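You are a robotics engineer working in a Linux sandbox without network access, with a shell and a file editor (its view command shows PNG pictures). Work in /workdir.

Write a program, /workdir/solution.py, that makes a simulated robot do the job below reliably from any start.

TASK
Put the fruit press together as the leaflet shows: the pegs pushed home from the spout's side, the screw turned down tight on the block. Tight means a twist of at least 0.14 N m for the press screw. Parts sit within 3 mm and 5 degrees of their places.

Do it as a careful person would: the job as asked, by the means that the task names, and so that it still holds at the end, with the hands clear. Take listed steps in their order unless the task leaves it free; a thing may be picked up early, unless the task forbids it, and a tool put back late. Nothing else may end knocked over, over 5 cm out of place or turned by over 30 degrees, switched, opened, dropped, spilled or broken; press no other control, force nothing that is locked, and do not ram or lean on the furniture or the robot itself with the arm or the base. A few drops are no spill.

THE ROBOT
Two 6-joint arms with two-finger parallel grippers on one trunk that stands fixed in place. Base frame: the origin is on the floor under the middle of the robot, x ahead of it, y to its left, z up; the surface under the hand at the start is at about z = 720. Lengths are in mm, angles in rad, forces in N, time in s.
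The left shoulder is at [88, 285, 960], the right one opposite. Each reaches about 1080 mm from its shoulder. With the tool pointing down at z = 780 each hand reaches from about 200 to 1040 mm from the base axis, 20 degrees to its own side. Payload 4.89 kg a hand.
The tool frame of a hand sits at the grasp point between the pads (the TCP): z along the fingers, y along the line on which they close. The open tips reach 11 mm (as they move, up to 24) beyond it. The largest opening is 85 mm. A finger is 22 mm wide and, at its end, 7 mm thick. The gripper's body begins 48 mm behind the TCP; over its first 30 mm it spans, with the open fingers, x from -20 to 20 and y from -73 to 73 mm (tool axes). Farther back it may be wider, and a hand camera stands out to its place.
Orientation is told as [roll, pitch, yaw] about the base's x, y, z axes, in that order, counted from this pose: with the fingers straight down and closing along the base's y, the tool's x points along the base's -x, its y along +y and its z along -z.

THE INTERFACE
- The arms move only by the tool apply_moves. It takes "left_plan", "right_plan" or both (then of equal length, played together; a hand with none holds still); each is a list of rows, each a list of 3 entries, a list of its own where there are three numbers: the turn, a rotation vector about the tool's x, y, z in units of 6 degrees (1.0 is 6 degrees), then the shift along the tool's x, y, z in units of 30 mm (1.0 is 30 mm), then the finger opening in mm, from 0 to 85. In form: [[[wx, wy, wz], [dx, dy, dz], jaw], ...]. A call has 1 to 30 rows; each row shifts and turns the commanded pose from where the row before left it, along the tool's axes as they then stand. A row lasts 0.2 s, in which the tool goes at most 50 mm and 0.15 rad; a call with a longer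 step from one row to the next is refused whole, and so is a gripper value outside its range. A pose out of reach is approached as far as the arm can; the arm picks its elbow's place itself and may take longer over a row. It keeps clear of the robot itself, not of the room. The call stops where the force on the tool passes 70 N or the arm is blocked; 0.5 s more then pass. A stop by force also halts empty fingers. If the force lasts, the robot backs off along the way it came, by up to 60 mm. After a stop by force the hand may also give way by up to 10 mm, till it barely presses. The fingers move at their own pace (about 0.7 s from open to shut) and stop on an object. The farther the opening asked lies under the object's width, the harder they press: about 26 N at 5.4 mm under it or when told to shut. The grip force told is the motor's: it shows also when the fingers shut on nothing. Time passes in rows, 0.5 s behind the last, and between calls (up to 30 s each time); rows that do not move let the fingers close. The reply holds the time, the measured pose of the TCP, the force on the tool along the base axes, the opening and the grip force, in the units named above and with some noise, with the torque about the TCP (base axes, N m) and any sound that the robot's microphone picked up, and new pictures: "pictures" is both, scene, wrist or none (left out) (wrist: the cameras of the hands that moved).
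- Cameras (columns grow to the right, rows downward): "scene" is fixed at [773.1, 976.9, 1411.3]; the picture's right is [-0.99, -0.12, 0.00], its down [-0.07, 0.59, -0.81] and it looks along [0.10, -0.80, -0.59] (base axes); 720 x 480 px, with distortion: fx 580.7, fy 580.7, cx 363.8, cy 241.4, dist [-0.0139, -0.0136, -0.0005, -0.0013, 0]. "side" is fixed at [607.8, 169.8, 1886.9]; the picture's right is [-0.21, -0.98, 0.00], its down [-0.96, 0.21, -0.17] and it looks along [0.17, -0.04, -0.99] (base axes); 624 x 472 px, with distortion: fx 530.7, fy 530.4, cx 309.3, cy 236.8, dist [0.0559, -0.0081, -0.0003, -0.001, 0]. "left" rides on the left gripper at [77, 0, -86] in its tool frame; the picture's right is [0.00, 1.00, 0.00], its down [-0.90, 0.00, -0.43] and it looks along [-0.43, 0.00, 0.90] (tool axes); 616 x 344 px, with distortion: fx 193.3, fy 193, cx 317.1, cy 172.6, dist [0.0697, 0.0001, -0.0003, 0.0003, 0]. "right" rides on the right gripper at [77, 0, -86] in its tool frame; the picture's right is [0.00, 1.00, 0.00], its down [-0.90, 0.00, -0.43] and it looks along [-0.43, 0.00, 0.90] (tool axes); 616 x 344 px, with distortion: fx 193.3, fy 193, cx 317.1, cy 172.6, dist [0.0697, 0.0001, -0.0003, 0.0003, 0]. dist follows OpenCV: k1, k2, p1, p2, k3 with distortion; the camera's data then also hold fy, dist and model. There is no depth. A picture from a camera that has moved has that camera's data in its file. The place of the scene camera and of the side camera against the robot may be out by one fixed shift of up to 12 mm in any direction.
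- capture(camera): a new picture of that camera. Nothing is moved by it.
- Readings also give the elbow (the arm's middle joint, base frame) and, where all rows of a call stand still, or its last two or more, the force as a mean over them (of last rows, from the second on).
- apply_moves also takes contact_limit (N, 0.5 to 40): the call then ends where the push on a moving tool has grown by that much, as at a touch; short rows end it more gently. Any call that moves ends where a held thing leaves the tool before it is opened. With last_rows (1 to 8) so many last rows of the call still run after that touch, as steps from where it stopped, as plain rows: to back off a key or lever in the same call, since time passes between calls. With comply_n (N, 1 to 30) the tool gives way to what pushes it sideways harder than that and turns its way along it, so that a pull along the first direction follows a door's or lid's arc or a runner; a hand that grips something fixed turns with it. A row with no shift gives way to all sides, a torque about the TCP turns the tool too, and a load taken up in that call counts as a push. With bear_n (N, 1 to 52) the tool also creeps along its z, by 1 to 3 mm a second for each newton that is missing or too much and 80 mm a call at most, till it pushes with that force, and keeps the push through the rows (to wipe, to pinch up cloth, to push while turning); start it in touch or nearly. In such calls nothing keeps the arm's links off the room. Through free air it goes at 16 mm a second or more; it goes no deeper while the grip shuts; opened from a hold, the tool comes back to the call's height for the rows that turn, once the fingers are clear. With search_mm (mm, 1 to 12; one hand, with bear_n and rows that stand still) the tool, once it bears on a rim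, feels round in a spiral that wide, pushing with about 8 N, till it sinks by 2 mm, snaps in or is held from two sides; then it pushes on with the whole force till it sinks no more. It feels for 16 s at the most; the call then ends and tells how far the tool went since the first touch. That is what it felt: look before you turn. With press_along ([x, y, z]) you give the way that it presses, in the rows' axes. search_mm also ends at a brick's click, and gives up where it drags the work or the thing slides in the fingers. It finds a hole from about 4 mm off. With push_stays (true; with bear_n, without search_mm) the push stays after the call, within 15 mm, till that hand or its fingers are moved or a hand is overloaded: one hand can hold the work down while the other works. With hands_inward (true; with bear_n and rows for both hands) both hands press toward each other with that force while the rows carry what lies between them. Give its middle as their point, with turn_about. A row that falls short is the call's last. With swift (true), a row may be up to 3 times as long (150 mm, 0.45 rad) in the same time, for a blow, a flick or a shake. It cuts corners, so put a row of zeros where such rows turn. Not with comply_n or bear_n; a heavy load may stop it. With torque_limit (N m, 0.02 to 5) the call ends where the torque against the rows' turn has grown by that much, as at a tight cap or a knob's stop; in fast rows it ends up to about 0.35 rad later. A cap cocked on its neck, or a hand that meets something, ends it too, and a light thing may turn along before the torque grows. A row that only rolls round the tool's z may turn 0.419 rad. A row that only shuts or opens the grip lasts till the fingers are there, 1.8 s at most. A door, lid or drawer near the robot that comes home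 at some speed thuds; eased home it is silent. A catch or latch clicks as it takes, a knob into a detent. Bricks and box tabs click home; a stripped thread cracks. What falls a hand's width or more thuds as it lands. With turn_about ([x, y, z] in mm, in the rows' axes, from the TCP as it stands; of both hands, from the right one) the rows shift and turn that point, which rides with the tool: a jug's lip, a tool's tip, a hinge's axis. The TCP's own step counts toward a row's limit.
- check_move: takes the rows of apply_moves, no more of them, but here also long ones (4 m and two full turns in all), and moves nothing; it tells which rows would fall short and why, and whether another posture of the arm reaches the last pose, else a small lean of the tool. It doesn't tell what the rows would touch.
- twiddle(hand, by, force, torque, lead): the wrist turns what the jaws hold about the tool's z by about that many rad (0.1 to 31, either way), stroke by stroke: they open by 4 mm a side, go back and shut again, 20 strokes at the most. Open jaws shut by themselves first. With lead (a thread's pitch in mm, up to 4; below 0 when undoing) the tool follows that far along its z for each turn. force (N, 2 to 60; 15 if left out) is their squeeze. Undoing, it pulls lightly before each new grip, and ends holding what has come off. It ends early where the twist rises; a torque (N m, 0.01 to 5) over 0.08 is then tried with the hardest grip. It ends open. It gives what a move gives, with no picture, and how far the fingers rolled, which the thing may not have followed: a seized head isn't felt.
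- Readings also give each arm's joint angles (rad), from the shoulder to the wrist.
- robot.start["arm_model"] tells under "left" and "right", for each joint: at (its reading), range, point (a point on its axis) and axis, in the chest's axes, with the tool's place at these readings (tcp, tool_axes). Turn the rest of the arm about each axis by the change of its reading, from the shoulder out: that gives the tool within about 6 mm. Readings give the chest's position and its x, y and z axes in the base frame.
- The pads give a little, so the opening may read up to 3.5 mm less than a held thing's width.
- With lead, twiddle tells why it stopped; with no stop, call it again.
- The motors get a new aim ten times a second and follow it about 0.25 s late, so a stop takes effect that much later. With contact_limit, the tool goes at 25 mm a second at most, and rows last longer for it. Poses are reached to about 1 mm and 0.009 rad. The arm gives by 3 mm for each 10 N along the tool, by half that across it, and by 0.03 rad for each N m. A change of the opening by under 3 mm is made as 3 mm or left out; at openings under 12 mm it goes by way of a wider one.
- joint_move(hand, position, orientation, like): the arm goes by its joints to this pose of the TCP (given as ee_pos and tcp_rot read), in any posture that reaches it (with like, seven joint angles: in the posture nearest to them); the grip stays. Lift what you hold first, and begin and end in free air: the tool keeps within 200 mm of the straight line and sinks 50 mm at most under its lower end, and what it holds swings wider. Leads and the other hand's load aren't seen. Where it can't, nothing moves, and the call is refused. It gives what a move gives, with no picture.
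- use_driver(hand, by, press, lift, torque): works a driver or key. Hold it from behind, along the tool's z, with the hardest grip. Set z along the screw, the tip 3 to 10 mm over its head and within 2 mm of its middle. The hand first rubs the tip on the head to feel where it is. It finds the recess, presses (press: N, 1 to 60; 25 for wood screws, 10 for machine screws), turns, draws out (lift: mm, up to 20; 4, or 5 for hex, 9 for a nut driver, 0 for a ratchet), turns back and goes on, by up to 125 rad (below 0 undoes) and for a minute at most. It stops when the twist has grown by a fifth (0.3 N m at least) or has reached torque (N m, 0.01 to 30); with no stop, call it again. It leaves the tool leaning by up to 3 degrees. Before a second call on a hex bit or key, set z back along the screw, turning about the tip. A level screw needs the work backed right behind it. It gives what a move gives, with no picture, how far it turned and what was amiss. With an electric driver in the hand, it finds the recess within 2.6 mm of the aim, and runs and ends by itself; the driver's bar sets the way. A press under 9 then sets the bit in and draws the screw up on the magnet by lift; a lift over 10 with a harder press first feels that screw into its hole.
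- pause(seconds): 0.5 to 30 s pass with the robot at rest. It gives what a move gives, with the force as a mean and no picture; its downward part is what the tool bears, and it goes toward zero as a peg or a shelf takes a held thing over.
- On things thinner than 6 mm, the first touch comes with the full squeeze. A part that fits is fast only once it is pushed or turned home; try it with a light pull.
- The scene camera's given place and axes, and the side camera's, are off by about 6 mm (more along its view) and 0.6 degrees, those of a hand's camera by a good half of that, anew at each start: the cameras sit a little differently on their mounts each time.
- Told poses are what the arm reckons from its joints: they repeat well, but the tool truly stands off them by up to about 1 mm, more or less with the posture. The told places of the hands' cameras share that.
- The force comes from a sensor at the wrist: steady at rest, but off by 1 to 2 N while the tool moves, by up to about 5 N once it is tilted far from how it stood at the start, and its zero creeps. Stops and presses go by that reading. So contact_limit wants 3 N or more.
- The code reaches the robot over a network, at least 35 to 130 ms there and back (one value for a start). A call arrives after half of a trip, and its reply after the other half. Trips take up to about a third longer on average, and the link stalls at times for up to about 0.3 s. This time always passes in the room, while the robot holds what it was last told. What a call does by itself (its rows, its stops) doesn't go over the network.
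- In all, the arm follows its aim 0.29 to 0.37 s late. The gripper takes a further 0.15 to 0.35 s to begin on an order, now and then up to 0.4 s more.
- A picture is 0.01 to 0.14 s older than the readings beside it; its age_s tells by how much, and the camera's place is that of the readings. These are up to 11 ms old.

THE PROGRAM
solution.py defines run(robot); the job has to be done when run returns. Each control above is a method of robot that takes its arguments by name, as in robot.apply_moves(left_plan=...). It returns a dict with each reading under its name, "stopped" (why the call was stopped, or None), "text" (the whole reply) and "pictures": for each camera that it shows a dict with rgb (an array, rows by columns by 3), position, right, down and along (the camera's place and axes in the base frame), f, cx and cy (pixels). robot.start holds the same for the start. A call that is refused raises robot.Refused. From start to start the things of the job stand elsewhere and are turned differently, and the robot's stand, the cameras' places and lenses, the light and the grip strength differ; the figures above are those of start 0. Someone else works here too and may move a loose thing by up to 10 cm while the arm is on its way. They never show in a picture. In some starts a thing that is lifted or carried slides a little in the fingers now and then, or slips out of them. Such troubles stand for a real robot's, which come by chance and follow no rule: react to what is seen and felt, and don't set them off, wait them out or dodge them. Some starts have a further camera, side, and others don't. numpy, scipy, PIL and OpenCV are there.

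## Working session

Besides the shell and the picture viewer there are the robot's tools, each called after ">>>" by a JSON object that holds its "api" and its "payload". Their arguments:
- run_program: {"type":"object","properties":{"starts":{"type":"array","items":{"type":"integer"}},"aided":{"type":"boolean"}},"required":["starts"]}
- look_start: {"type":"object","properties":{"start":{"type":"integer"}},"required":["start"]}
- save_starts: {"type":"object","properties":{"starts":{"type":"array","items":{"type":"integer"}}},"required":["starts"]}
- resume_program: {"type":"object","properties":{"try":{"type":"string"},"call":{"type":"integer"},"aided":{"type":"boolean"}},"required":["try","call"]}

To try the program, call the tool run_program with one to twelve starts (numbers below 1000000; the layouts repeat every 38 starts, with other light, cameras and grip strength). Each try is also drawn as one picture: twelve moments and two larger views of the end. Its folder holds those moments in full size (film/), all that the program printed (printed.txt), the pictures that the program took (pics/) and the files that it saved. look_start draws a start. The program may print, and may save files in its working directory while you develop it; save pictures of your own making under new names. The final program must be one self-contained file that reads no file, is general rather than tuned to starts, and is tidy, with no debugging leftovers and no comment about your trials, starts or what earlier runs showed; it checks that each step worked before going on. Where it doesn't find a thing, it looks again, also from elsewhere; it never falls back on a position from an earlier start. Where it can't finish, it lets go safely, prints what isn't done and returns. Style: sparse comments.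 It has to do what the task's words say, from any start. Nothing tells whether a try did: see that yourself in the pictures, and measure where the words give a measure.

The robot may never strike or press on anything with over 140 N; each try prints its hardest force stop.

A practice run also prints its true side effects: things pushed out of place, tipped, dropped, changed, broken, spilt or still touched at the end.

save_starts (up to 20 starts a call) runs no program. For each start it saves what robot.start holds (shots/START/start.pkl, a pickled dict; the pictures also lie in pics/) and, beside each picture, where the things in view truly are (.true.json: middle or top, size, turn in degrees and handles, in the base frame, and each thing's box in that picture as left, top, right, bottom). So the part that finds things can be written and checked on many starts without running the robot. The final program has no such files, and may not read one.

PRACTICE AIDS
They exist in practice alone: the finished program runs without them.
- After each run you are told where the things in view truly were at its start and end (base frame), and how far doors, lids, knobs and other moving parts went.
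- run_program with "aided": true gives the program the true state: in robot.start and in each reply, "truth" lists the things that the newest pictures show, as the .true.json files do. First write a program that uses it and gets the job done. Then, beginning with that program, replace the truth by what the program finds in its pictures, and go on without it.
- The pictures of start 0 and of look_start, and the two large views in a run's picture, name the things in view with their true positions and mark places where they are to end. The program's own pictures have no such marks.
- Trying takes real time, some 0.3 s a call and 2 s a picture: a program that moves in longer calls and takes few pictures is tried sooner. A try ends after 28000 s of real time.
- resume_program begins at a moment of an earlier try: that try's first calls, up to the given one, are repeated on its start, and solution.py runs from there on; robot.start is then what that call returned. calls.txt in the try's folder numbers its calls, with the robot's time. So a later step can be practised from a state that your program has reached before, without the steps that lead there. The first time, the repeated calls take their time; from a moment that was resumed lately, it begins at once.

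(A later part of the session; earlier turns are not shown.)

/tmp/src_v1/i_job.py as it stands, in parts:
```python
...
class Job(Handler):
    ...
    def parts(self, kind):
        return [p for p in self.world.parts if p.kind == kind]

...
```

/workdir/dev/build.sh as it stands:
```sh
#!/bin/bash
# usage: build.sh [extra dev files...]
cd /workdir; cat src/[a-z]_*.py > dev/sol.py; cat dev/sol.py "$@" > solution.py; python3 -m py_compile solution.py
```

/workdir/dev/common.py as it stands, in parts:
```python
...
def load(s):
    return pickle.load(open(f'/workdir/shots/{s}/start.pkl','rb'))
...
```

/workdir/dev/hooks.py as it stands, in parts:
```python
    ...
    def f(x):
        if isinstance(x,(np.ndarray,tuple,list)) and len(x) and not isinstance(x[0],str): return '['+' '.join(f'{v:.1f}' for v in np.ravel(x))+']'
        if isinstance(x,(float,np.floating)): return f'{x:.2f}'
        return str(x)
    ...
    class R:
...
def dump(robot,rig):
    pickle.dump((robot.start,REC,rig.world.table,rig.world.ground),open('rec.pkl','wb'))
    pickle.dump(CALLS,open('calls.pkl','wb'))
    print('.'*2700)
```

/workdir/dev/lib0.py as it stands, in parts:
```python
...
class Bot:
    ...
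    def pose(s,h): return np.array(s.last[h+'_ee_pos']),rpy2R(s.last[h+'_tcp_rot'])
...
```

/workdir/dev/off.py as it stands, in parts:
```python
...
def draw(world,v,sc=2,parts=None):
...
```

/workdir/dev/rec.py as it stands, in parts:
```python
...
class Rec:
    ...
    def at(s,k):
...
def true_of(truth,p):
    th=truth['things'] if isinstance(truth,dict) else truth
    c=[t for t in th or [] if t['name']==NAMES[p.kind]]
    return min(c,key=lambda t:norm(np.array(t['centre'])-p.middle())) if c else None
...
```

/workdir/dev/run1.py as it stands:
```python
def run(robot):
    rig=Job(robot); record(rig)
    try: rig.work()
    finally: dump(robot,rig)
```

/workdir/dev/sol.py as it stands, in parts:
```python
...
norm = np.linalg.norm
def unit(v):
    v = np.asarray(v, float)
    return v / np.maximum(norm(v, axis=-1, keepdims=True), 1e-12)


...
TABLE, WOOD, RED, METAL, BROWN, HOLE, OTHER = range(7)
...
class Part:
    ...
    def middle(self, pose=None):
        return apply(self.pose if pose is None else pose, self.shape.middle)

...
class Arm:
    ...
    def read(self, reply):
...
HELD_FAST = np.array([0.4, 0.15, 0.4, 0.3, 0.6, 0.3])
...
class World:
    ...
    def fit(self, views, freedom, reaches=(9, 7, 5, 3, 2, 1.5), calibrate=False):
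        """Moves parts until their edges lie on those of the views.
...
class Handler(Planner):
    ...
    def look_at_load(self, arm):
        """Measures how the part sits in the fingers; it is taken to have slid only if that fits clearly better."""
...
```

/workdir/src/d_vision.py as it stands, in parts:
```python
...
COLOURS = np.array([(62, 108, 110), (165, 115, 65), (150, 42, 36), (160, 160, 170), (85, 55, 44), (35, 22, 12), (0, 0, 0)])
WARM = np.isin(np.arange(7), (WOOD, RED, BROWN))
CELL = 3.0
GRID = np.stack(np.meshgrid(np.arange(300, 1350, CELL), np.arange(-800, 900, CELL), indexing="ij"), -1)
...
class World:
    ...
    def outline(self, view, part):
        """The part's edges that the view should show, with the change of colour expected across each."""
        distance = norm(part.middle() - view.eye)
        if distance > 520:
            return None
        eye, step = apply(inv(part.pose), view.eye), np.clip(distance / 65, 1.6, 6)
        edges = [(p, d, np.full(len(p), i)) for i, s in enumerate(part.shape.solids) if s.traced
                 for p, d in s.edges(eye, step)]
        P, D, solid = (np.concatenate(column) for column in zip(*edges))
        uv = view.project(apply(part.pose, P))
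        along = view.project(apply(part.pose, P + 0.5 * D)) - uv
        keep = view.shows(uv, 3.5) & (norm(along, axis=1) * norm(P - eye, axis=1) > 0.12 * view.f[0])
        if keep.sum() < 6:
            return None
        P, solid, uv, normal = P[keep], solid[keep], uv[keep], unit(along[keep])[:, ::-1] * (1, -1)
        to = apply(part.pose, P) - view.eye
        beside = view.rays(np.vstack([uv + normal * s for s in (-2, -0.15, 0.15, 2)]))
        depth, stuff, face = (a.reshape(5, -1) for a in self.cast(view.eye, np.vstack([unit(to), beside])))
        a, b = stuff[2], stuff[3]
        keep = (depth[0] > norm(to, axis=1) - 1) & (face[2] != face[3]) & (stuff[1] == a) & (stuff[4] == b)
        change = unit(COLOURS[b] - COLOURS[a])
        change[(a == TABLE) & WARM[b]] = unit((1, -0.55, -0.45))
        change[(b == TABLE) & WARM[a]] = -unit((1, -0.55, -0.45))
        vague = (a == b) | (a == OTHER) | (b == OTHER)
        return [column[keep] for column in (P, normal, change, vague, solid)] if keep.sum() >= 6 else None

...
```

```bash
cd /workdir && for s in 4 7 9 0 13 21; do echo == $s; grep -E "   turn" runs/012_start$s/printed.txt | sed 's/.*   turn/   turn/' | cut -c1-75 | awk '$3<5 && $2>=85' | head -11; done; ls runs/012_start0; cat runs/012_start0/*.json 2>/dev/null | head -30; tail -c 1500 runs/012_start0/calls.txt
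```

```text
== 4
   turn 85 3.40 288.04 0.050 [-1.0 -1.2 5.4] 
   turn 90 3.29 287.74 0.040 [-0.6 -0.9 3.8] 
   turn 95 3.17 287.74 0.080 [-0.7 -1.2 3.6] 
   turn 100 3.07 287.54 0.150 [-1.3 -0.8 3.6] 
   turn 105 2.96 287.44 0.170 [-0.5 -1.2 5.0] 
   turn 110 2.85 287.34 0.230 [-1.7 -1.3 3.9] 
   turn 115 2.73 287.34 0.260 [-1.6 -0.6 3.8] 
   turn 120 2.63 287.04 0.260 [-1.5 -0.4 5.4] 
   turn 125 2.52 287.84 0.180 [-0.3 -0.3 -0.5] stopped in row 1 (left hand)
   turn 130 2.45 287.24 0.120 [-0.7 -0.5 -0.2] stopped in row 1 (left hand)
   turn 135 2.44 287.74 0.120 [-0.8 -0.8 0.1] stopped in row 1 (left hand):
== 7
   turn 85 3.15 287.24 0.050 [-0.9 -1.1 3.3] 
   turn 90 3.04 287.04 0.050 [-0.5 0.0 3.7] 
   turn 95 2.93 286.94 0.060 [-1.2 -0.8 3.5] 
   turn 100 2.81 286.84 0.110 [-0.7 0.1 3.8] 
   turn 105 2.70 286.74 0.170 [-0.3 -1.0 3.9] 
   turn 110 2.60 286.64 0.210 [-0.6 -0.2 4.1] 
   turn 115 2.49 286.54 0.260 [-0.1 -0.3 3.9] 
   turn 120 2.38 286.54 0.260 [0.0 -0.8 3.9] 
   turn 125 2.26 287.34 0.170 [-0.3 0.1 0.5] stopped in row 1 (left hand): 
   turn 130 2.18 286.64 0.140 [-0.2 -0.1 -0.6] stopped in row 1 (left hand)
   turn 135 2.16 287.24 0.150 [0.1 0.4 0.2] stopped in row 1 (left hand): t
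== 9
   turn 85 3.58 287.72 0.010 [1.2 -2.8 3.6] 
   turn 90 3.47 287.82 0.030 [0.7 -2.8 3.8] 
   turn 95 3.36 287.62 0.040 [-0.2 -1.4 4.0] 
   turn 100 3.25 287.62 0.100 [0.3 -1.8 4.3] 
   turn 105 3.14 287.42 0.130 [0.1 -1.4 2.2] 
   turn 110 3.03 287.32 0.180 [0.5 -2.9 3.6] 
   turn 115 2.92 287.22 0.210 [0.3 -2.4 3.9] 
   turn 120 2.81 286.92 0.260 [1.1 -1.5 4.2] 
   turn 125 2.71 287.22 0.350 [-0.6 -2.4 5.6] 
== 0
   turn 85 3.31 286.58 0.030 [0.6 -0.6 4.0] 
   turn 90 3.20 286.78 0.020 [0.9 -0.5 3.4] 
   turn 95 3.09 286.68 0.060 [0.6 -0.5 3.8] 
   turn 100 2.98 286.48 0.090 [0.7 -1.1 3.3] 
   turn 105 2.86 286.48 0.150 [1.3 -1.1 2.9] 
   turn 110 2.75 286.38 0.190 [0.0 -0.2 4.0] 
   turn 115 2.64 286.28 0.240 [0.0 -0.5 3.9] 
   turn 120 2.53 286.28 0.250 [0.4 -0.5 3.3] 
   turn 125 2.42 286.88 0.550 [-0.6 -0.2 4.7] 
== 13
   turn 85 3.42 288.26 0.030 [1.0 0.5 4.8] 
   turn 90 3.32 288.16 0.050 [1.1 1.2 3.2] 
   turn 95 3.21 288.16 0.070 [1.0 0.1 3.7] 
   turn 100 3.10 287.86 0.110 [0.7 1.2 3.4] 
   turn 105 2.99 287.76 0.160 [0.9 1.5 5.0] 
   turn 110 2.88 287.66 0.230 [1.1 0.9 3.4] 
   turn 115 2.77 287.56 0.250 [1.1 1.6 3.5] 
   turn 120 2.66 287.46 0.280 [0.9 1.5 5.8] 
   turn 125 2.55 288.06 0.220 [0.7 1.5 1.3] stopped in row 1 (right hand): 
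   turn 130 2.48 287.36 0.130 [0.5 1.7 0.7] stopped in row 1 (right hand): 
   turn 135 2.46 288.06 0.180 [0.2 1.7 0.8] stopped in row 1 (right hand): 
== 21
   turn 85 3.00 287.20 0.030 [1.0 -1.3 3.4] 
   turn 90 2.89 287.10 0.050 [1.0 -0.2 3.7] 
   turn 95 2.77 286.90 0.090 [0.4 0.2 3.2] 
   turn 100 2.67 286.90 0.150 [1.2 -0.1 3.5] 
   turn 105 2.56 286.70 0.170 [0.9 -0.5 4.8] 
   turn 110 2.44 286.80 0.210 [0.7 -0.4 3.7] 
   turn 115 2.34 286.70 0.250 [1.9 -0.2 5.2] 
   turn 120 2.23 286.80 0.260 [1.5 0.3 4.7] 
   turn 125 2.11 287.10 0.120 [0.9 0.9 -0.3] stopped in row 1 (right hand):
   turn 130 2.06 286.50 0.060 [0.5 0.2 -0.5] stopped in row 1 (right hand):
   turn 135 2.04 287.20 0.250 [0.6 0.4 0.1] stopped in row 1 (right hand): 
calls.pkl
calls.txt
film
film.png
pics
printed.txt
rec.pkl
solution.py
ly_moves
691 1029.4 s apply_moves
692 1031.5 s apply_moves
693 1033.0 s apply_moves
694 1036.2 s apply_moves
695 1037.2 s apply_moves
696 1038.4 s pause
697 1040.6 s apply_moves
698 1042.6 s apply_moves
699 1044.6 s apply_moves
700 1046.6 s apply_moves
701 1048.6 s apply_moves
702 1050.1 s apply_moves
703 1053.3 s apply_moves
704 1054.3 s apply_moves
705 1055.5 s pause
706 1057.5 s apply_moves
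707 1059.5 s apply_moves
708 1061.6 s apply_moves
709 1063.6 s apply_moves
710 1065.6 s apply_moves
711 1067.4 s apply_moves
712 1070.6 s apply_moves
713 1071.6 s apply_moves
714 1072.7 s pause
715 1074.8 s apply_moves
716 1076.8 s apply_moves
717 1078.8 s apply_moves
718 1080.8 s apply_moves
719 1082.7 s apply_moves
720 1084.3 s apply_moves
721 1087.5 s apply_moves
722 1088.5 s apply_moves
723 1089.6 s pause
724 1092.2 s apply_moves
725 1094.2 s apply_moves
726 1096.2 s apply_moves
727 1098.2 s apply_moves
728 1100.2 s apply_moves
729 1101.6 s apply_moves
730 1104.8 s apply_moves
731 1105.8 s apply_moves
732 1106.9 s pause
733 1109.2 s apply_moves
734 1111.2 s apply_moves
735 1112.2 s apply_moves
736 1113.2 s apply_moves
737 1114.2 s apply_moves
738 1115.2 s apply_moves
739 1116.2 s apply_moves
740 1117.2 s apply_moves
741 1118.2 s apply_moves
742 1119.2 s apply_moves
743 1120.2 s apply_moves
744 1121.1 s apply_moves
745 1122.1 s apply_moves
746 1123.1 s apply_moves
747 1124.1 s apply_moves
748 1125.9 s apply_moves
749 1127.3 s apply_moves
750 1127.4 s capture
751 1133.0 s apply_moves
```

```bash
cd /workdir && cat dev/rec.py dev/off.py dev/zoom.py dev/inhand.py dev/slides.py; grep -h "in hand peg" runs/012_start0/printed.txt | cut -c1-140 | head -60
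```

```text
from off import *
class Rec:
    def __init__(s,run,cls=None):
        s.start,s.R,s.table,s.ground=pickle.load(open(f'/workdir/runs/{run}/rec.pkl','rb'))
        s.rig=(cls or Job)(FakeRobot(s.start)); s.w=s.rig.world; s.w.table,s.w.ground=s.table,s.ground
    def at(s,k):
        e=s.R[k]; rig=s.rig; s.w.z=e['z']
        for a in rig.arms: a.pose,a.width,a.correction=e['arms'][a.name]; a.held=None
        arm=rig.left if e['cam']=='left' else rig.right
        v=View(e['pic'],arm,rig.other(arm)); arm.pose=v.tool
        for p,(pose,holder,grip,seat,*fg) in zip(s.w.parts,e['parts']):
            p.pose,p.grip,p.seat=pose,grip,seat; p.holder=None; p.fast_grip=fg[0] if fg else grip
            p.step=STEPS[seat-1] if seat and fg else None
            if holder:
                p.holder=rig.left if holder=='left' else rig.right; p.holder.held=p; p.pose=p.holder.pose@grip
        s.arm=arm; s.truth=e['truth']
        return v
NAMES={'base':'press base','beam':'press beam','post':'press post','peg':'press peg','basket':'slatted basket','block':'pressing block','stand':'screw block','screw':'press screw'}
def true_of(truth,p):
    th=truth['things'] if isinstance(truth,dict) else truth
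    c=[t for t in th or [] if t['name']==NAMES[p.kind]]
    return min(c,key=lambda t:norm(np.array(t['centre'])-p.middle())) if c else None
if __name__=='__main__':
    r=Rec(sys.argv[1]); sc=float(sys.argv[2]); x0,y0,x1,y1=map(int,sys.argv[3].split(',')); cols=int(sys.argv[4]); ims=[]
    for k in map(int,sys.argv[5:]):
        v=r.at(k); im=draw(r.w,v,sc)[int(y0*sc):int(y1*sc),int(x0*sc):int(x1*sc)].copy()
        cv2.putText(im,str(k),(3,16),0,0.6,(0,255,255),2); ims.append(im)
    while len(ims)%cols: ims.append(ims[0]*0)
    cv2.imwrite('/workdir/dev/v/a.png',np.vstack([np.hstack(ims[i:i+cols]) for i in range(0,len(ims),cols)]))
"""offline helpers"""
import sys,pickle,time,types,json,glob
sys.path[:0]=['/workdir/dev','/workdir/src']
import numpy as np, cv2
import sol
from sol import *
from common import truth, load
def _log(*a): print(*[np.round(x,2) if isinstance(x,(np.ndarray,float)) else x for x in a],flush=True)
sol.log=_log
def truth_pose(t):
    n=t['name'];c=np.array(t['centre']);y=rad(t['yaw'])
    if n=='press base': T=flat(*c[:2],720,y+np.pi); return 'base',T@frame((0,-1.5,0))
    if n=='press beam': return 'beam',flat(*c[:2],720,y)
    if n=='press post': return 'post',flat(c[0],c[1],737.5,y)@spin(X,-np.pi/2)@frame((0,0,-115))
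    if n=='press peg': return 'peg',flat(c[0],c[1],728.3,y+np.pi/2)@frame((-9.5,0,0))
    if n=='slatted basket': return 'basket',flat(*c[:2],720,y)
    if n=='pressing block': return 'block',flat(*c[:2],720,y)
    if n=='screw block': return 'stand',flat(*c[:2],720,y)
    if n=='press screw': return 'screw',flat(c[0],c[1],720,y+np.pi)@SHAPES['screw'].rests[0]
    return None,None
class FakeRobot:
    def __init__(s,start): s.start=start
def survey(f,cls=None):
    start,pics=pickle.load(open(f,'rb'))
    rig=(cls or Watcher)(FakeRobot(start)); views=[]
    for cam,pic,st in pics:
        for a in rig.arms: a.pose,a.width=st[a.name]
        arm=rig.left if cam=='left' else rig.right
        v=View(pic,arm,rig.other(arm)); v.rgb=pic['rgb']; views.append(v)
    return rig,views
def compare(world,s):
    T=[truth_pose(t) for t in truth(s%38)]; out=[]
    for p in world.parts:
        if p.pose is None: out.append(f'{p.kind}:MISSING'); continue
        c=[(norm(p.middle()-p.middle(t)),t) for k,t in T if k==p.kind]
        if not c: out.append(f'{p.kind}:notruth'); continue
        d,t=min(c,key=lambda e:e[0])
        ax={'base':1,'beam':0,'post':2,'peg':0,'screw':2}.get(p.kind)
        a=0 if ax is None else np.degrees(angle_between(p.pose[:3,ax],t[:3,ax]))
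        if p.kind=='beam': a=min(a,180-a)
        out.append(f'{p.kind}:{d:.1f}/{a:.0f}'+('!!!' if d>4 or a>5 else ''))
    return ' '.join(out)
def draw(world,v,sc=2,parts=None):
    im=cv2.resize(np.clip(v.image,0,255).astype(np.uint8)[:,:,::-1],None,fx=sc,fy=sc,interpolation=cv2.INTER_CUBIC)
    for p in parts or world.known():
        o=world.outline(v,p)
        if o is None: continue
        off,con=world.measure(v,p,o,3)
        for u,g,vg in zip(v.project(apply(p.pose,o[0])),(np.abs(off)<1.2)&(con>4),o[3]):
            cv2.circle(im,tuple(np.round((u+.5)*sc-.5).astype(int).tolist()),1,(255,255,0) if vg else (0,255,0) if g else (0,0,255),-1)
    return im
from rec import *
def zooms(run,kind,n,size=270,pad=1.15,held=False,plain=False,fit=True):
    r=Rec(run); c=[]
    for k in range(14,len(r.R)):
        v=r.at(k)
        for i,p in enumerate(r.w.parts):
            if p.kind==kind and p.pose is not None and not p.seat and bool(p.holder)==held and v.shows(v.project(p.middle()),3):
                c.append((norm(p.middle()-v.eye),k,i))
    ims=[]
    for d,k,i in sorted(c)[:n]:
        v=r.at(k); p=r.w.parts[i]
        if fit and not held: r.w.fit([v],{p:r.w.freedom(p)})
        uv=v.project(apply(p.pose,p.shape.points)); m=(uv.min(0)+uv.max(0))/2; h=np.ptp(uv,axis=0).max()/2*pad+4; sc=size/(2*h)
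        M=np.array([[sc,0,size/2-m[0]*sc],[0,sc,size/2-m[1]*sc]])
        im=cv2.warpAffine(r.R[k]['pic']['rgb'][:,:,::-1],M,(size,size),flags=cv2.INTER_CUBIC); im=np.clip(im*1.5,0,255).astype(np.uint8)
        o=r.w.outline(v,p)
        if o is not None and not plain:
            for u,vg in zip(v.project(apply(p.pose,o[0])),o[3]): cv2.circle(im,tuple(np.round(M@(*u,1)).astype(int).tolist()),1,(255,255,0) if vg else (0,255,0),-1)
        cv2.putText(im,str(k),(3,16),0,0.5,(0,255,255),1); ims.append(im)
    while len(ims)<n: ims.append(np.zeros((size,size,3),np.uint8))
    return np.hstack(ims)
if __name__=='__main__':
    cv2.imwrite('v/a.png',np.vstack([zooms('011_start5','peg',4,330),zooms('011_start6','peg',4,330),np.hstack([zooms('011_start5','screw',2,330),zooms('011_start6','screw',2,330)])]))
    r=Rec('011_start5'); r.at(100); t=r.truth; print(type(t), t.keys() if isinstance(t,dict) else '', [x for x in (t['things'] if isinstance(t,dict) else t) if 'screw' in x['name'] or 'base' in x['name']])
from rec import *
sol.log=lambda *a:None
for run in ('011_start5','011_start6'):
    r=Rec(run)
    for k in range(14,len(r.R)):
        v=r.at(k); p=r.arm.held
        if not p or p.kind not in sys.argv[1:]: continue
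        P=p.pose; q0=r.w.quality([v],p,0.8); out=f'{run[-1]} {k} {p.kind} q0 {q0[0]:.2f}/{q0[1]:.0f}'
        tip={'peg':(51,0,0),'post':(0,0,0),'screw':(0,0,0)}.get(p.kind,(0,0,0))
        for fr in (IN_FINGERS,np.array([.5,.3,.5,.4,.8,.4])):
            p.pose=P; r.w.fit([v],{p:fr})
            d=(apply(p.pose,tip)-apply(P,tip))@r.arm.pose[:3,:3]; a=np.degrees(rotvec(p.pose[:3,:3]@P[:3,:3].T)@r.arm.pose[:3,:3])
            out+=' | '+' '.join(f'{x:5.1f}' for x in (*d,a[1]))+f' q{r.w.quality([v],p,0.8)[0]:.2f}'
        print(out)
import sys,re
for run in sys.argv[1:]:
    print('==',run); last=None; n=0; first=True
    for l in open(f'/workdir/runs/{run}/printed.txt'):
        if l.startswith('take'): n+=1; take=l.split()[1]; k=0
        if 'slipped' in l: print(f' take {n} {take}: after {k} looks',l.strip())
        m=re.search(r'TRUE \[(.*?)\] tilt (\d+) (\d+)\s+in hand (\w+) \[(.*?)\] \[(.*?)\] (\S+) (\S+)',l)
        if m:
            k+=1; d=[int(x) for x in m[1].split()]; e=[float(x) for x in m[5].split()]
            t=abs(min(int(m[2]),180-int(m[2]))-min(int(m[3]),180-int(m[3])))
            if max(map(abs,d))>=3 or t>=3 or max(map(abs,e))>=2: print(f' take {n} look {k}',l.strip()[:125].replace('in hand ',''))
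  #15@98 TRUE [0 0 0] tilt 90 90  in hand peg [-0.1 0.4 -0.1] [-0.0 -0.1 -0.2] 1.00 0
  #16@101 TRUE [0 1 1] tilt 90 90  in hand peg [-0.0 0.4 -0.1] [-0.0 -0.1 -0.2] 1.00 0
  #19@120 TRUE [1 0 1] tilt 90 90  in hand peg [-0.0 0.4 0.0] [-0.0 -0.0 -0.2] 1.00 0
  #20@125 TRUE [0 0 1] tilt 90 90  in hand peg [0.0 0.3 -0.1] [-0.0 -0.1 -0.1] 1.00 0
  #37@283 TRUE [0 1 0] tilt 90 90  in hand peg [-0.3 0.2 -0.2] [-0.0 -0.1 -0.0] 1.00 0
  #38@290 TRUE [0 0 0] tilt 90 90  in hand peg [-0.3 0.2 -0.2] [-0.0 -0.1 -0.0] 0.48 0.62
  #39@291 TRUE [0 0 0] tilt 90 90  in hand peg [-0.4 0.2 -0.3] [-0.0 -0.1 -0.0] 0.49 0.61
  #42@334 TRUE [0 0 0] tilt 90 90  in hand peg [-0.3 0.3 -0.2] [-0.0 -0.0 -0.1] 1.00 0
  #43@336 TRUE [0 0 1] tilt 90 90  in hand peg [-0.3 0.3 -0.2] [-0.0 -0.1 -0.1] 1.00 0
  #46@358 TRUE [0 1 0] tilt 90 91  in hand peg [-0.3 0.4 -0.1] [-0.0 0.1 -0.2] 0.72 0.89
  #47@360 TRUE [0 0 0] tilt 91 89  in hand peg [-0.3 0.5 -0.3] [-0.0 -0.1 -0.2] 1.00 0
  #50@381 TRUE [0 0 1] tilt 90 90  in hand peg [-0.3 0.4 -0.3] [-0.0 -0.1 -0.2] 1.00 0
  #51@388 TRUE [ 0 -1 -1] tilt 90 90  in hand peg [-0.6 0.4 -0.6] [-0.0 -0.2 -0.2] 0.96 0
  #54@407 TRUE [0 0 0] tilt 90 90  in hand peg [-0.3 0.3 -0.1] [-0.1 0.0 -0.1] 0.89 0
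  #55@422 TRUE [-1  0  1] tilt 90 90  in hand peg [-0.3 0.3 -0.1] [-0.1 0.1 -0.1] 0.51 0.71
  #56@424 TRUE [-1  1  0] tilt 90 90  in hand peg [-0.3 0.3 -0.2] [-0.1 -0.1 -0.1] 0.62 0.73
  #91@709 TRUE [-1  0  0] tilt 90 90  in hand peg [-0.5 0.2 -0.4] [-0.0 -0.1 -0.1] 0.93 0
  #92@713 TRUE [-1  0  0] tilt 90 90  in hand peg [-5.1 0.3 9.8] [-0.1 1.8 -0.1] 0.42 0.67
  #93@714 TRUE [  4   0 -10] tilt 92 90  in hand peg [-0.1 0.1 -0.1] [-0.0 -0.0 -0.0] 0.62 0.73
  #94@736 TRUE [ 5  0 -9] tilt 92 90  in hand peg [-0.1 0.1 -0.0] [-0.0 -0.0 -0.0] 0.61 0.75
  #95@737 TRUE [  5   0 -10] tilt 92 90  in hand peg [-0.1 0.1 -0.1] [-0.0 -0.0 -0.0] 0.65 0.75
  #96@760 TRUE [ 4  0 -9] tilt 92 90  in hand peg [-0.0 0.1 0.0] [-0.0 0.0 -0.0] 0.68 0.71
  #97@761 TRUE [  5   0 -10] tilt 92 90  in hand peg [-0.1 0.1 -0.1] [-0.0 -0.0 -0.0] 0.71 0.69
  #98@783 TRUE [  4   0 -10] tilt 92 90  in hand peg [-0.1 0.1 0.0] [-0.0 0.0 -0.0] 0.68 0.71
  #99@784 TRUE [  5   0 -10] tilt 92 90  in hand peg [-0.1 0.1 -0.1] [-0.0 -0.0 -0.0] 0.62 0.74
  #102@832 TRUE [0 0 1] tilt 90 90  in hand peg [-0.1 0.3 -0.0] [-0.1 -0.0 -0.1] 1.00 0
  #103@841 TRUE [1 0 0] tilt 90 90  in hand peg [2.4 0.2 5.9] [-0.1 10.2 -0.1] 0.47 0.71
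  #104@843 TRUE [-2  1 -5] tilt 100 90  in hand peg [-0.1 0.1 -0.1] [0.0 -0.1 0.0] 0.79 0.83
  #105@862 TRUE [-2  0 -5] tilt 100 90  in hand peg [-2.3 0.3 -3.8] [-0.2 -7.7 -0.2] 0.66 0.88
  #106@864 TRUE [ 0  0 -2] tilt 92 90  in hand peg [-0.1 0.1 -0.1] [-0.0 -0.1 -0.1] 0.80 0.76
  #107@885 TRUE [ 0  0 -2] tilt 92 90  in hand peg [-0.0 0.2 0.0] [-0.1 -0.0 -0.1] 0.70 0.79
  #108@886 TRUE [ 0  0 -2] tilt 92 90  in hand peg [-0.0 0.1 -0.0] [-0.0 -0.1 -0.1] 0.79 0.78
```

```bash
cd /workdir/dev && cat > heldzoom.py <<'E'
from rec import *
r=Rec(sys.argv[1]); sc=float(sys.argv[2]); x0,y0,x1,y1=map(int,sys.argv[3].split(',')); cols=int(sys.argv[4]); ims=[]
for k in map(int,sys.argv[5:]):
    v=r.at(k); p=r.arm.held
    first=k
    while first>0 and r.R[first-1]['parts'][r.w.parts.index(p)][1]: first-=1
    p.pose=r.arm.pose@r.R[first]['parts'][r.w.parts.index(p)][4]
    raw=cv2.resize(r.R[k]['pic']['rgb'][:,:,::-1],None,fx=sc,fy=sc,interpolation=cv2.INTER_CUBIC)[int(y0*sc):int(y1*sc),int(x0*sc):int(x1*sc)].copy()
    im=draw(r.w,v,sc,[p])[int(y0*sc):int(y1*sc),int(x0*sc):int(x1*sc)].copy()
    cv2.putText(im,str(k),(3,16),0,0.6,(0,255,255),2); ims.append(np.clip(np.vstack([raw,im])*1.4,0,255).astype(np.uint8))
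while len(ims)%cols: ims.append(ims[0]*0)
cv2.imwrite('/workdir/dev/v/a.png',np.vstack([np.hstack(ims[i:i+cols]) for i in range(0,len(ims),cols)]))
E
OMP_NUM_THREADS=1 python3 heldzoom.py 012_start0 2.6 270,110,365,270 6 37 38 55 91 92 103
```

```text
(no output)
```

View /workdir/dev/v/a.png

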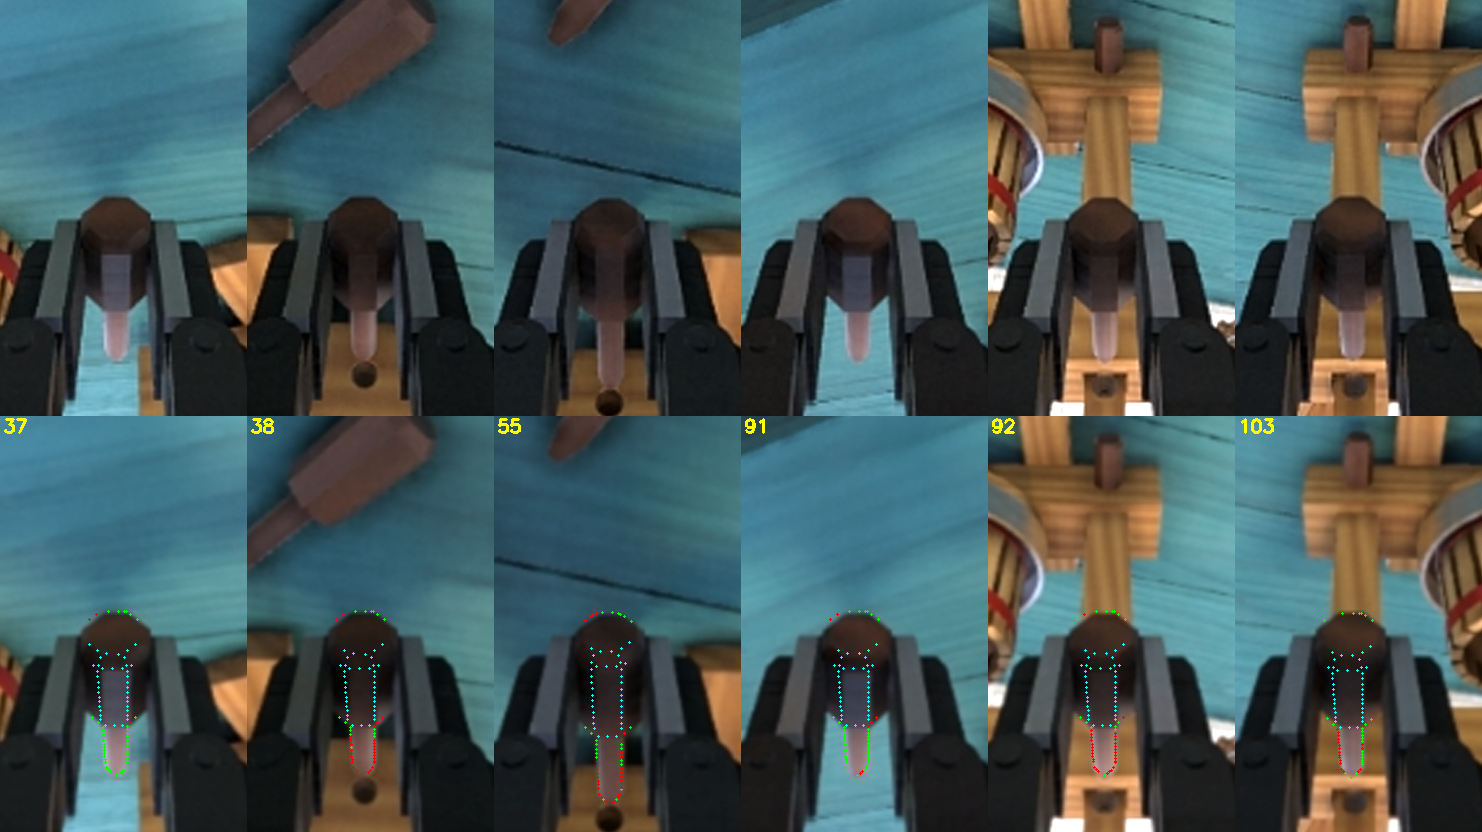

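```bash
cd /workdir/dev && cat > mkheld.py <<'E'
import pickle,sys,os
for run in sys.argv[1:]:
    start,R,table,ground=pickle.load(open(f'/workdir/runs/{run}/rec.pkl','rb'))
    keep=[]
    for k,e in enumerate(R):
        if any(p[1]==e['cam'] for p in e['parts']): e['k']=k; keep.append(e)
    os.makedirs(f'/workdir/runs/h{run}',exist_ok=True)
    for c in ('scene','side'): start['pictures'].pop(c,None)
    pickle.dump((start,keep,table,ground),open(f'/workdir/runs/h{run}/rec.pkl','wb'))
    print(run,len(R),len(keep))
E
python3 mkheld.py 012_start{0,4,7,9,13,21} 011_start{5,6,7}; df -h /workdir | tail -1
cat > t_held.py <<'E'
from rec import *
sol.log=lambda *a:None
import collections
kinds=sys.argv[1].split(','); runs=sys.argv[2:] or ['012_start0','012_start4','012_start7','012_start9','012_start13','012_start21']
stat=collections.defaultdict(list)
for run in runs:
    r=Rec('h'+run); last=(None,-5)
    for i,e in enumerate(r.R):
        v=r.at(i); arm=r.arm; p=arm.held
        if last[0] is not p or e['k']!=last[1]+1: state=(p.fast_grip,p.fast_grip); orig=p.fast_grip; p.sag=arm.pose[2,:3]
        last=(p,e['k'])
        if p.kind not in kinds and kinds!=['all']: continue
        p.grip,p.fast_grip=state; p.pose=arm.pose@p.grip
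        r.rig.see=lambda a:v
        out=[]; sol.log=lambda *a:out.append(a)
        r.rig.look_at_load(arm); state=(p.grip,p.fast_grip)
        t=true_of(r.truth,p)
        if not t: continue
        O=arm.pose@orig; R=arm.pose[:3,:3]
        true=(t['centre']-p.middle(O))@R; est=(p.middle()-p.middle(O))@R
        tl=lambda P:np.degrees(np.arccos(np.clip(P[2,0 if p.kind=='peg' else 2],-1,1)))
        tt=t.get('tilt',0); f=lambda a:min(a,180-a)
        dt=f(tl(p.pose))-f(tt)
        err=norm(est-true); stat[p.kind].append((err,abs(dt)))
        if err>2.2 or abs(dt)>2.2 or (norm(true)>2.2 and '-v' in os.environ.get('V','')):
            print(run,e['k'],p.kind,'true',np.round(true).astype(int),'est',np.round(est,1),f'tilt true {tt} geo {tl(O):.0f} est {tl(p.pose):.1f}','|',*[f'{x:.2f}' for x in out[-1][4:]],'BAD' if err>2.2 or abs(dt)>2.2 else '')
for k,s in stat.items():
    s=np.array(s); print(k,len(s),'mean',s.mean(0).round(2),'max',s.max(0).round(1),'bad',(s.max(1)>2.2).sum())
E
sed -i '1a import os' t_held.py; cd /workdir && dev/build.sh dev/hooks.py dev/run1.py && cd dev && time OMP_NUM_THREADS=1 python3 t_held.py all | tail -8
```

```text
012_start0 117 54
012_start4 179 43
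012_start7 200 57
012_start9 179 98
012_start13 222 74
012_start21 268 120
011_start5 102 52
011_start6 83 42
011_start7 35 12
/dev/vda        252G  4.0G   78G   5% /
012_start21 184 peg true [1 1 0] est [ 3.7  0.5 -3.1] tilt true 94 geo 85 est 90.0 | 0.72 0.77 BAD
peg 262 mean [5.35 5.34] max [17. 24.] bad 176
base 10 mean [1.03 0.33] max [2.3 0.8] bad 1
post 73 mean [1.19 0.37] max [3.3 2.3] bad 6
basket 22 mean [1.1  0.44] max [1.9 0.9] bad 0
block 30 mean [1.58 2.49] max [3.  6.6] bad 15
beam 27 mean [0.91 0.3 ] max [1.9 0.7] bad 0
screw 22 mean [2.22 2.14] max [7.5 8.6] bad 5
real	0m59.522s
user	0m58.625s
sys	0m0.218s
```

```bash
cd /workdir && python3 - <<'E'
import re
s=open('src/d_vision.py').read()
s=s.replace('''WARM = np.isin(np.arange(7), (WOOD, RED, BROWN))
''','''# The way in which the colour changes from one material to another; by hue where shade or shine may mislead.
CHANGE = unit(COLOURS[None] - COLOURS[:, None])
for one, others, way in ((TABLE, [WOOD, RED, BROWN], (1, -0.55, -0.45)), (BROWN, [WOOD], (0.35, 0.45, -0.8)),
                         (METAL, [WOOD, RED], (0.75, -0.1, -0.65))):
    CHANGE[one, others], CHANGE[others, one] = unit(way), -unit(way)
''')
s=s.replace('''        change = unit(COLOURS[b] - COLOURS[a])
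        change[(a == TABLE) & WARM[b]] = unit((1, -0.55, -0.45))
        change[(b == TABLE) & WARM[a]] = -unit((1, -0.55, -0.45))
''','')
s=s.replace("(P, normal, change, vague, solid)]","(P, normal, CHANGE[a, b], vague, solid)]")
open('src/d_vision.py','w').write(s)
E
dev/build.sh dev/hooks.py dev/run1.py && cd dev && time OMP_NUM_THREADS=1 python3 t_held.py all > /tmp/o.txt; tail -7 /tmp/o.txt; awk '{k=$1 $3; if (k!=l || $2>n+1) print; l=k; n=$2}' /tmp/o.txt | head -50
```

```text
peg 262 mean [1.51 0.84] max [7.4 8.1] bad 32
base 10 mean [1.03 0.32] max [2.2 0.8] bad 1
post 73 mean [1.19 0.37] max [3.3 2.3] bad 6
basket 22 mean [1.12 0.44] max [2.  0.9] bad 0
block 30 mean [1.43 2.3 ] max [3.  6.4] bad 13
beam 27 mean [0.91 0.3 ] max [1.9 0.7] bad 0
screw 22 mean [1.07 0.77] max [2.6 1.8] bad 1
012_start0 33 post true [0 1 1] est [-0.5  0.2  3.9] tilt true 0 geo 0 est 2.3 | 0.65 0.92 BAD
012_start0 79 block true [ 2  0 -1] est [-0.2 -0.   0.1] tilt true 0 geo 0 est 0.3 | 0.83 0.96 BAD
012_start0 95 peg true [0 1 0] est [-3.9  0.2  1.8] tilt true 92 geo 88 est 83.8 | 0.69 0.98 BAD
012_start0 113 screw true [-1 -1  3] est [-0.   0.   0.3] tilt true 2 geo 0 est 0.2 | 0.38 0.50 BAD
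012_start7 77 peg true [0 0 0] est [-5.9  0.1  1.9] tilt true 90 geo 90 est 81.9 | 0.70 0.91 BAD
012_start9 41 peg true [0 1 1] est [ 0.2 -0.  -5.9] tilt true 90 geo 90 est 85.0 | 0.62 0.86 BAD
012_start9 52 peg true [0 1 0] est [-2.  -0.4  0.1] tilt true 114 geo 68 est 64.9 | 0.55 0.82 BAD
012_start9 54 peg true [0 1 0] est [-2.1 -0.4 -0.1] tilt true 114 geo 68 est 65.1 | 0.81 0.83 BAD
012_start9 59 peg true [ 0  1 -1] est [-2.1 -0.4 -0.1] tilt true 113 geo 70 est 66.5 | 0.80 0.81 BAD
012_start9 109 peg true [-1  1  2] est [-0.3 -0.1 -0.2] tilt true 89 geo 90 est 90.4 | 0.73 0.73 BAD
012_start9 153 peg true [-1  1  2] est [-0.1 -0.   0.1] tilt true 90 geo 90 est 90.1 | 0.93 0.00 BAD
012_start13 41 post true [ 2 -1  3] est [0.6 0.  0.3] tilt true 1 geo 1 est 0.6 | 0.90 0.00 BAD
012_start13 58 peg true [0 0 0] est [-0.8 -0.1 -3.5] tilt true 90 geo 90 est 85.7 | 0.55 0.92 BAD
012_start13 67 block true [2 0 0] est [ 2.  -0.1 -0.2] tilt true 0 geo 0 est 3.5 | 0.48 0.69 BAD
012_start13 97 peg true [0 0 0] est [ 4.3 -0.  -2.9] tilt true 97 geo 82 est 87.7 | 0.53 0.83 BAD
012_start21 31 base true [ 1  0 -1] est [-1.4  0.3 -0.3] tilt true 1 geo 1 est 1.0 | 0.84 0.83 BAD
012_start21 79 block true [1 1 1] est [ 2.6 -0.   0.9] tilt true 0 geo 0 est 6.4 | 0.28 1.00 BAD
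012_start21 172 peg true [ 0  0 -1] est [-0.3  0.1 -4.7] tilt true 94 geo 86 est 82.1 | 0.58 0.79 BAD
012_start21 185 peg true [0 0 0] est [-0.5  0.  -1.2] tilt true 93 geo 85 est 84.4 | 0.59 0.77 BAD
peg 262 mean [1.51 0.84] max [7.4 8.1] bad 32
base 10 mean [1.03 0.32] max [2.2 0.8] bad 1
post 73 mean [1.19 0.37] max [3.3 2.3] bad 6
basket 22 mean [1.12 0.44] max [2.  0.9] bad 0
block 30 mean [1.43 2.3 ] max [3.  6.4] bad 13
beam 27 mean [0.91 0.3 ] max [1.9 0.7] bad 0
screw 22 mean [1.07 0.77] max [2.6 1.8] bad 1
real	0m49.572s
user	0m49.032s
sys	0m0.165s
```

```bash
cd /workdir/dev && cat > heldzoom.py <<'E'
from rec import *
sc=float(sys.argv[1]); x0,y0,x1,y1=map(int,sys.argv[2].split(',')); cols=int(sys.argv[3]); ims=[]
for a in sys.argv[4:]:
    s,k=a.split(':'); r=Rec('h012_start'+s); ks=[e['k'] for e in r.R]; k=ks.index(int(k))
    v=r.at(k); p=r.arm.held
    first=k
    while first>0 and ks[first-1]==ks[first]-1: first-=1
    p.pose=r.arm.pose@r.R[first]['parts'][r.w.parts.index(p)][4]
    raw=cv2.resize(r.R[k]['pic']['rgb'][:,:,::-1],None,fx=sc,fy=sc,interpolation=cv2.INTER_CUBIC)[int(y0*sc):int(y1*sc),int(x0*sc):int(x1*sc)].copy()
    r.w.fit([v],{p:HELD_FAST},(3,2,2,1.5))
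    im=draw(r.w,v,sc,[p])[int(y0*sc):int(y1*sc),int(x0*sc):int(x1*sc)].copy()
    cv2.putText(im,a,(3,16),0,0.6,(0,255,255),2); ims.append(np.clip(np.vstack([raw,im])*1.2,0,255).astype(np.uint8))
while len(ims)%cols: ims.append(ims[0]*0)
cv2.imwrite('/workdir/dev/v/a.png',np.vstack([np.hstack(ims[i:i+cols]) for i in range(0,len(ims),cols)]))
E
OMP_NUM_THREADS=1 python3 heldzoom.py 4 285,165,350,275 6 7:77 9:41 13:58 21:172 9:52 13:97; cp v/a.png v/b.png; OMP_NUM_THREADS=1 python3 heldzoom.py 1.6 170,60,470,340 3 13:67 21:79 0:33
```

```text
(no output)
```

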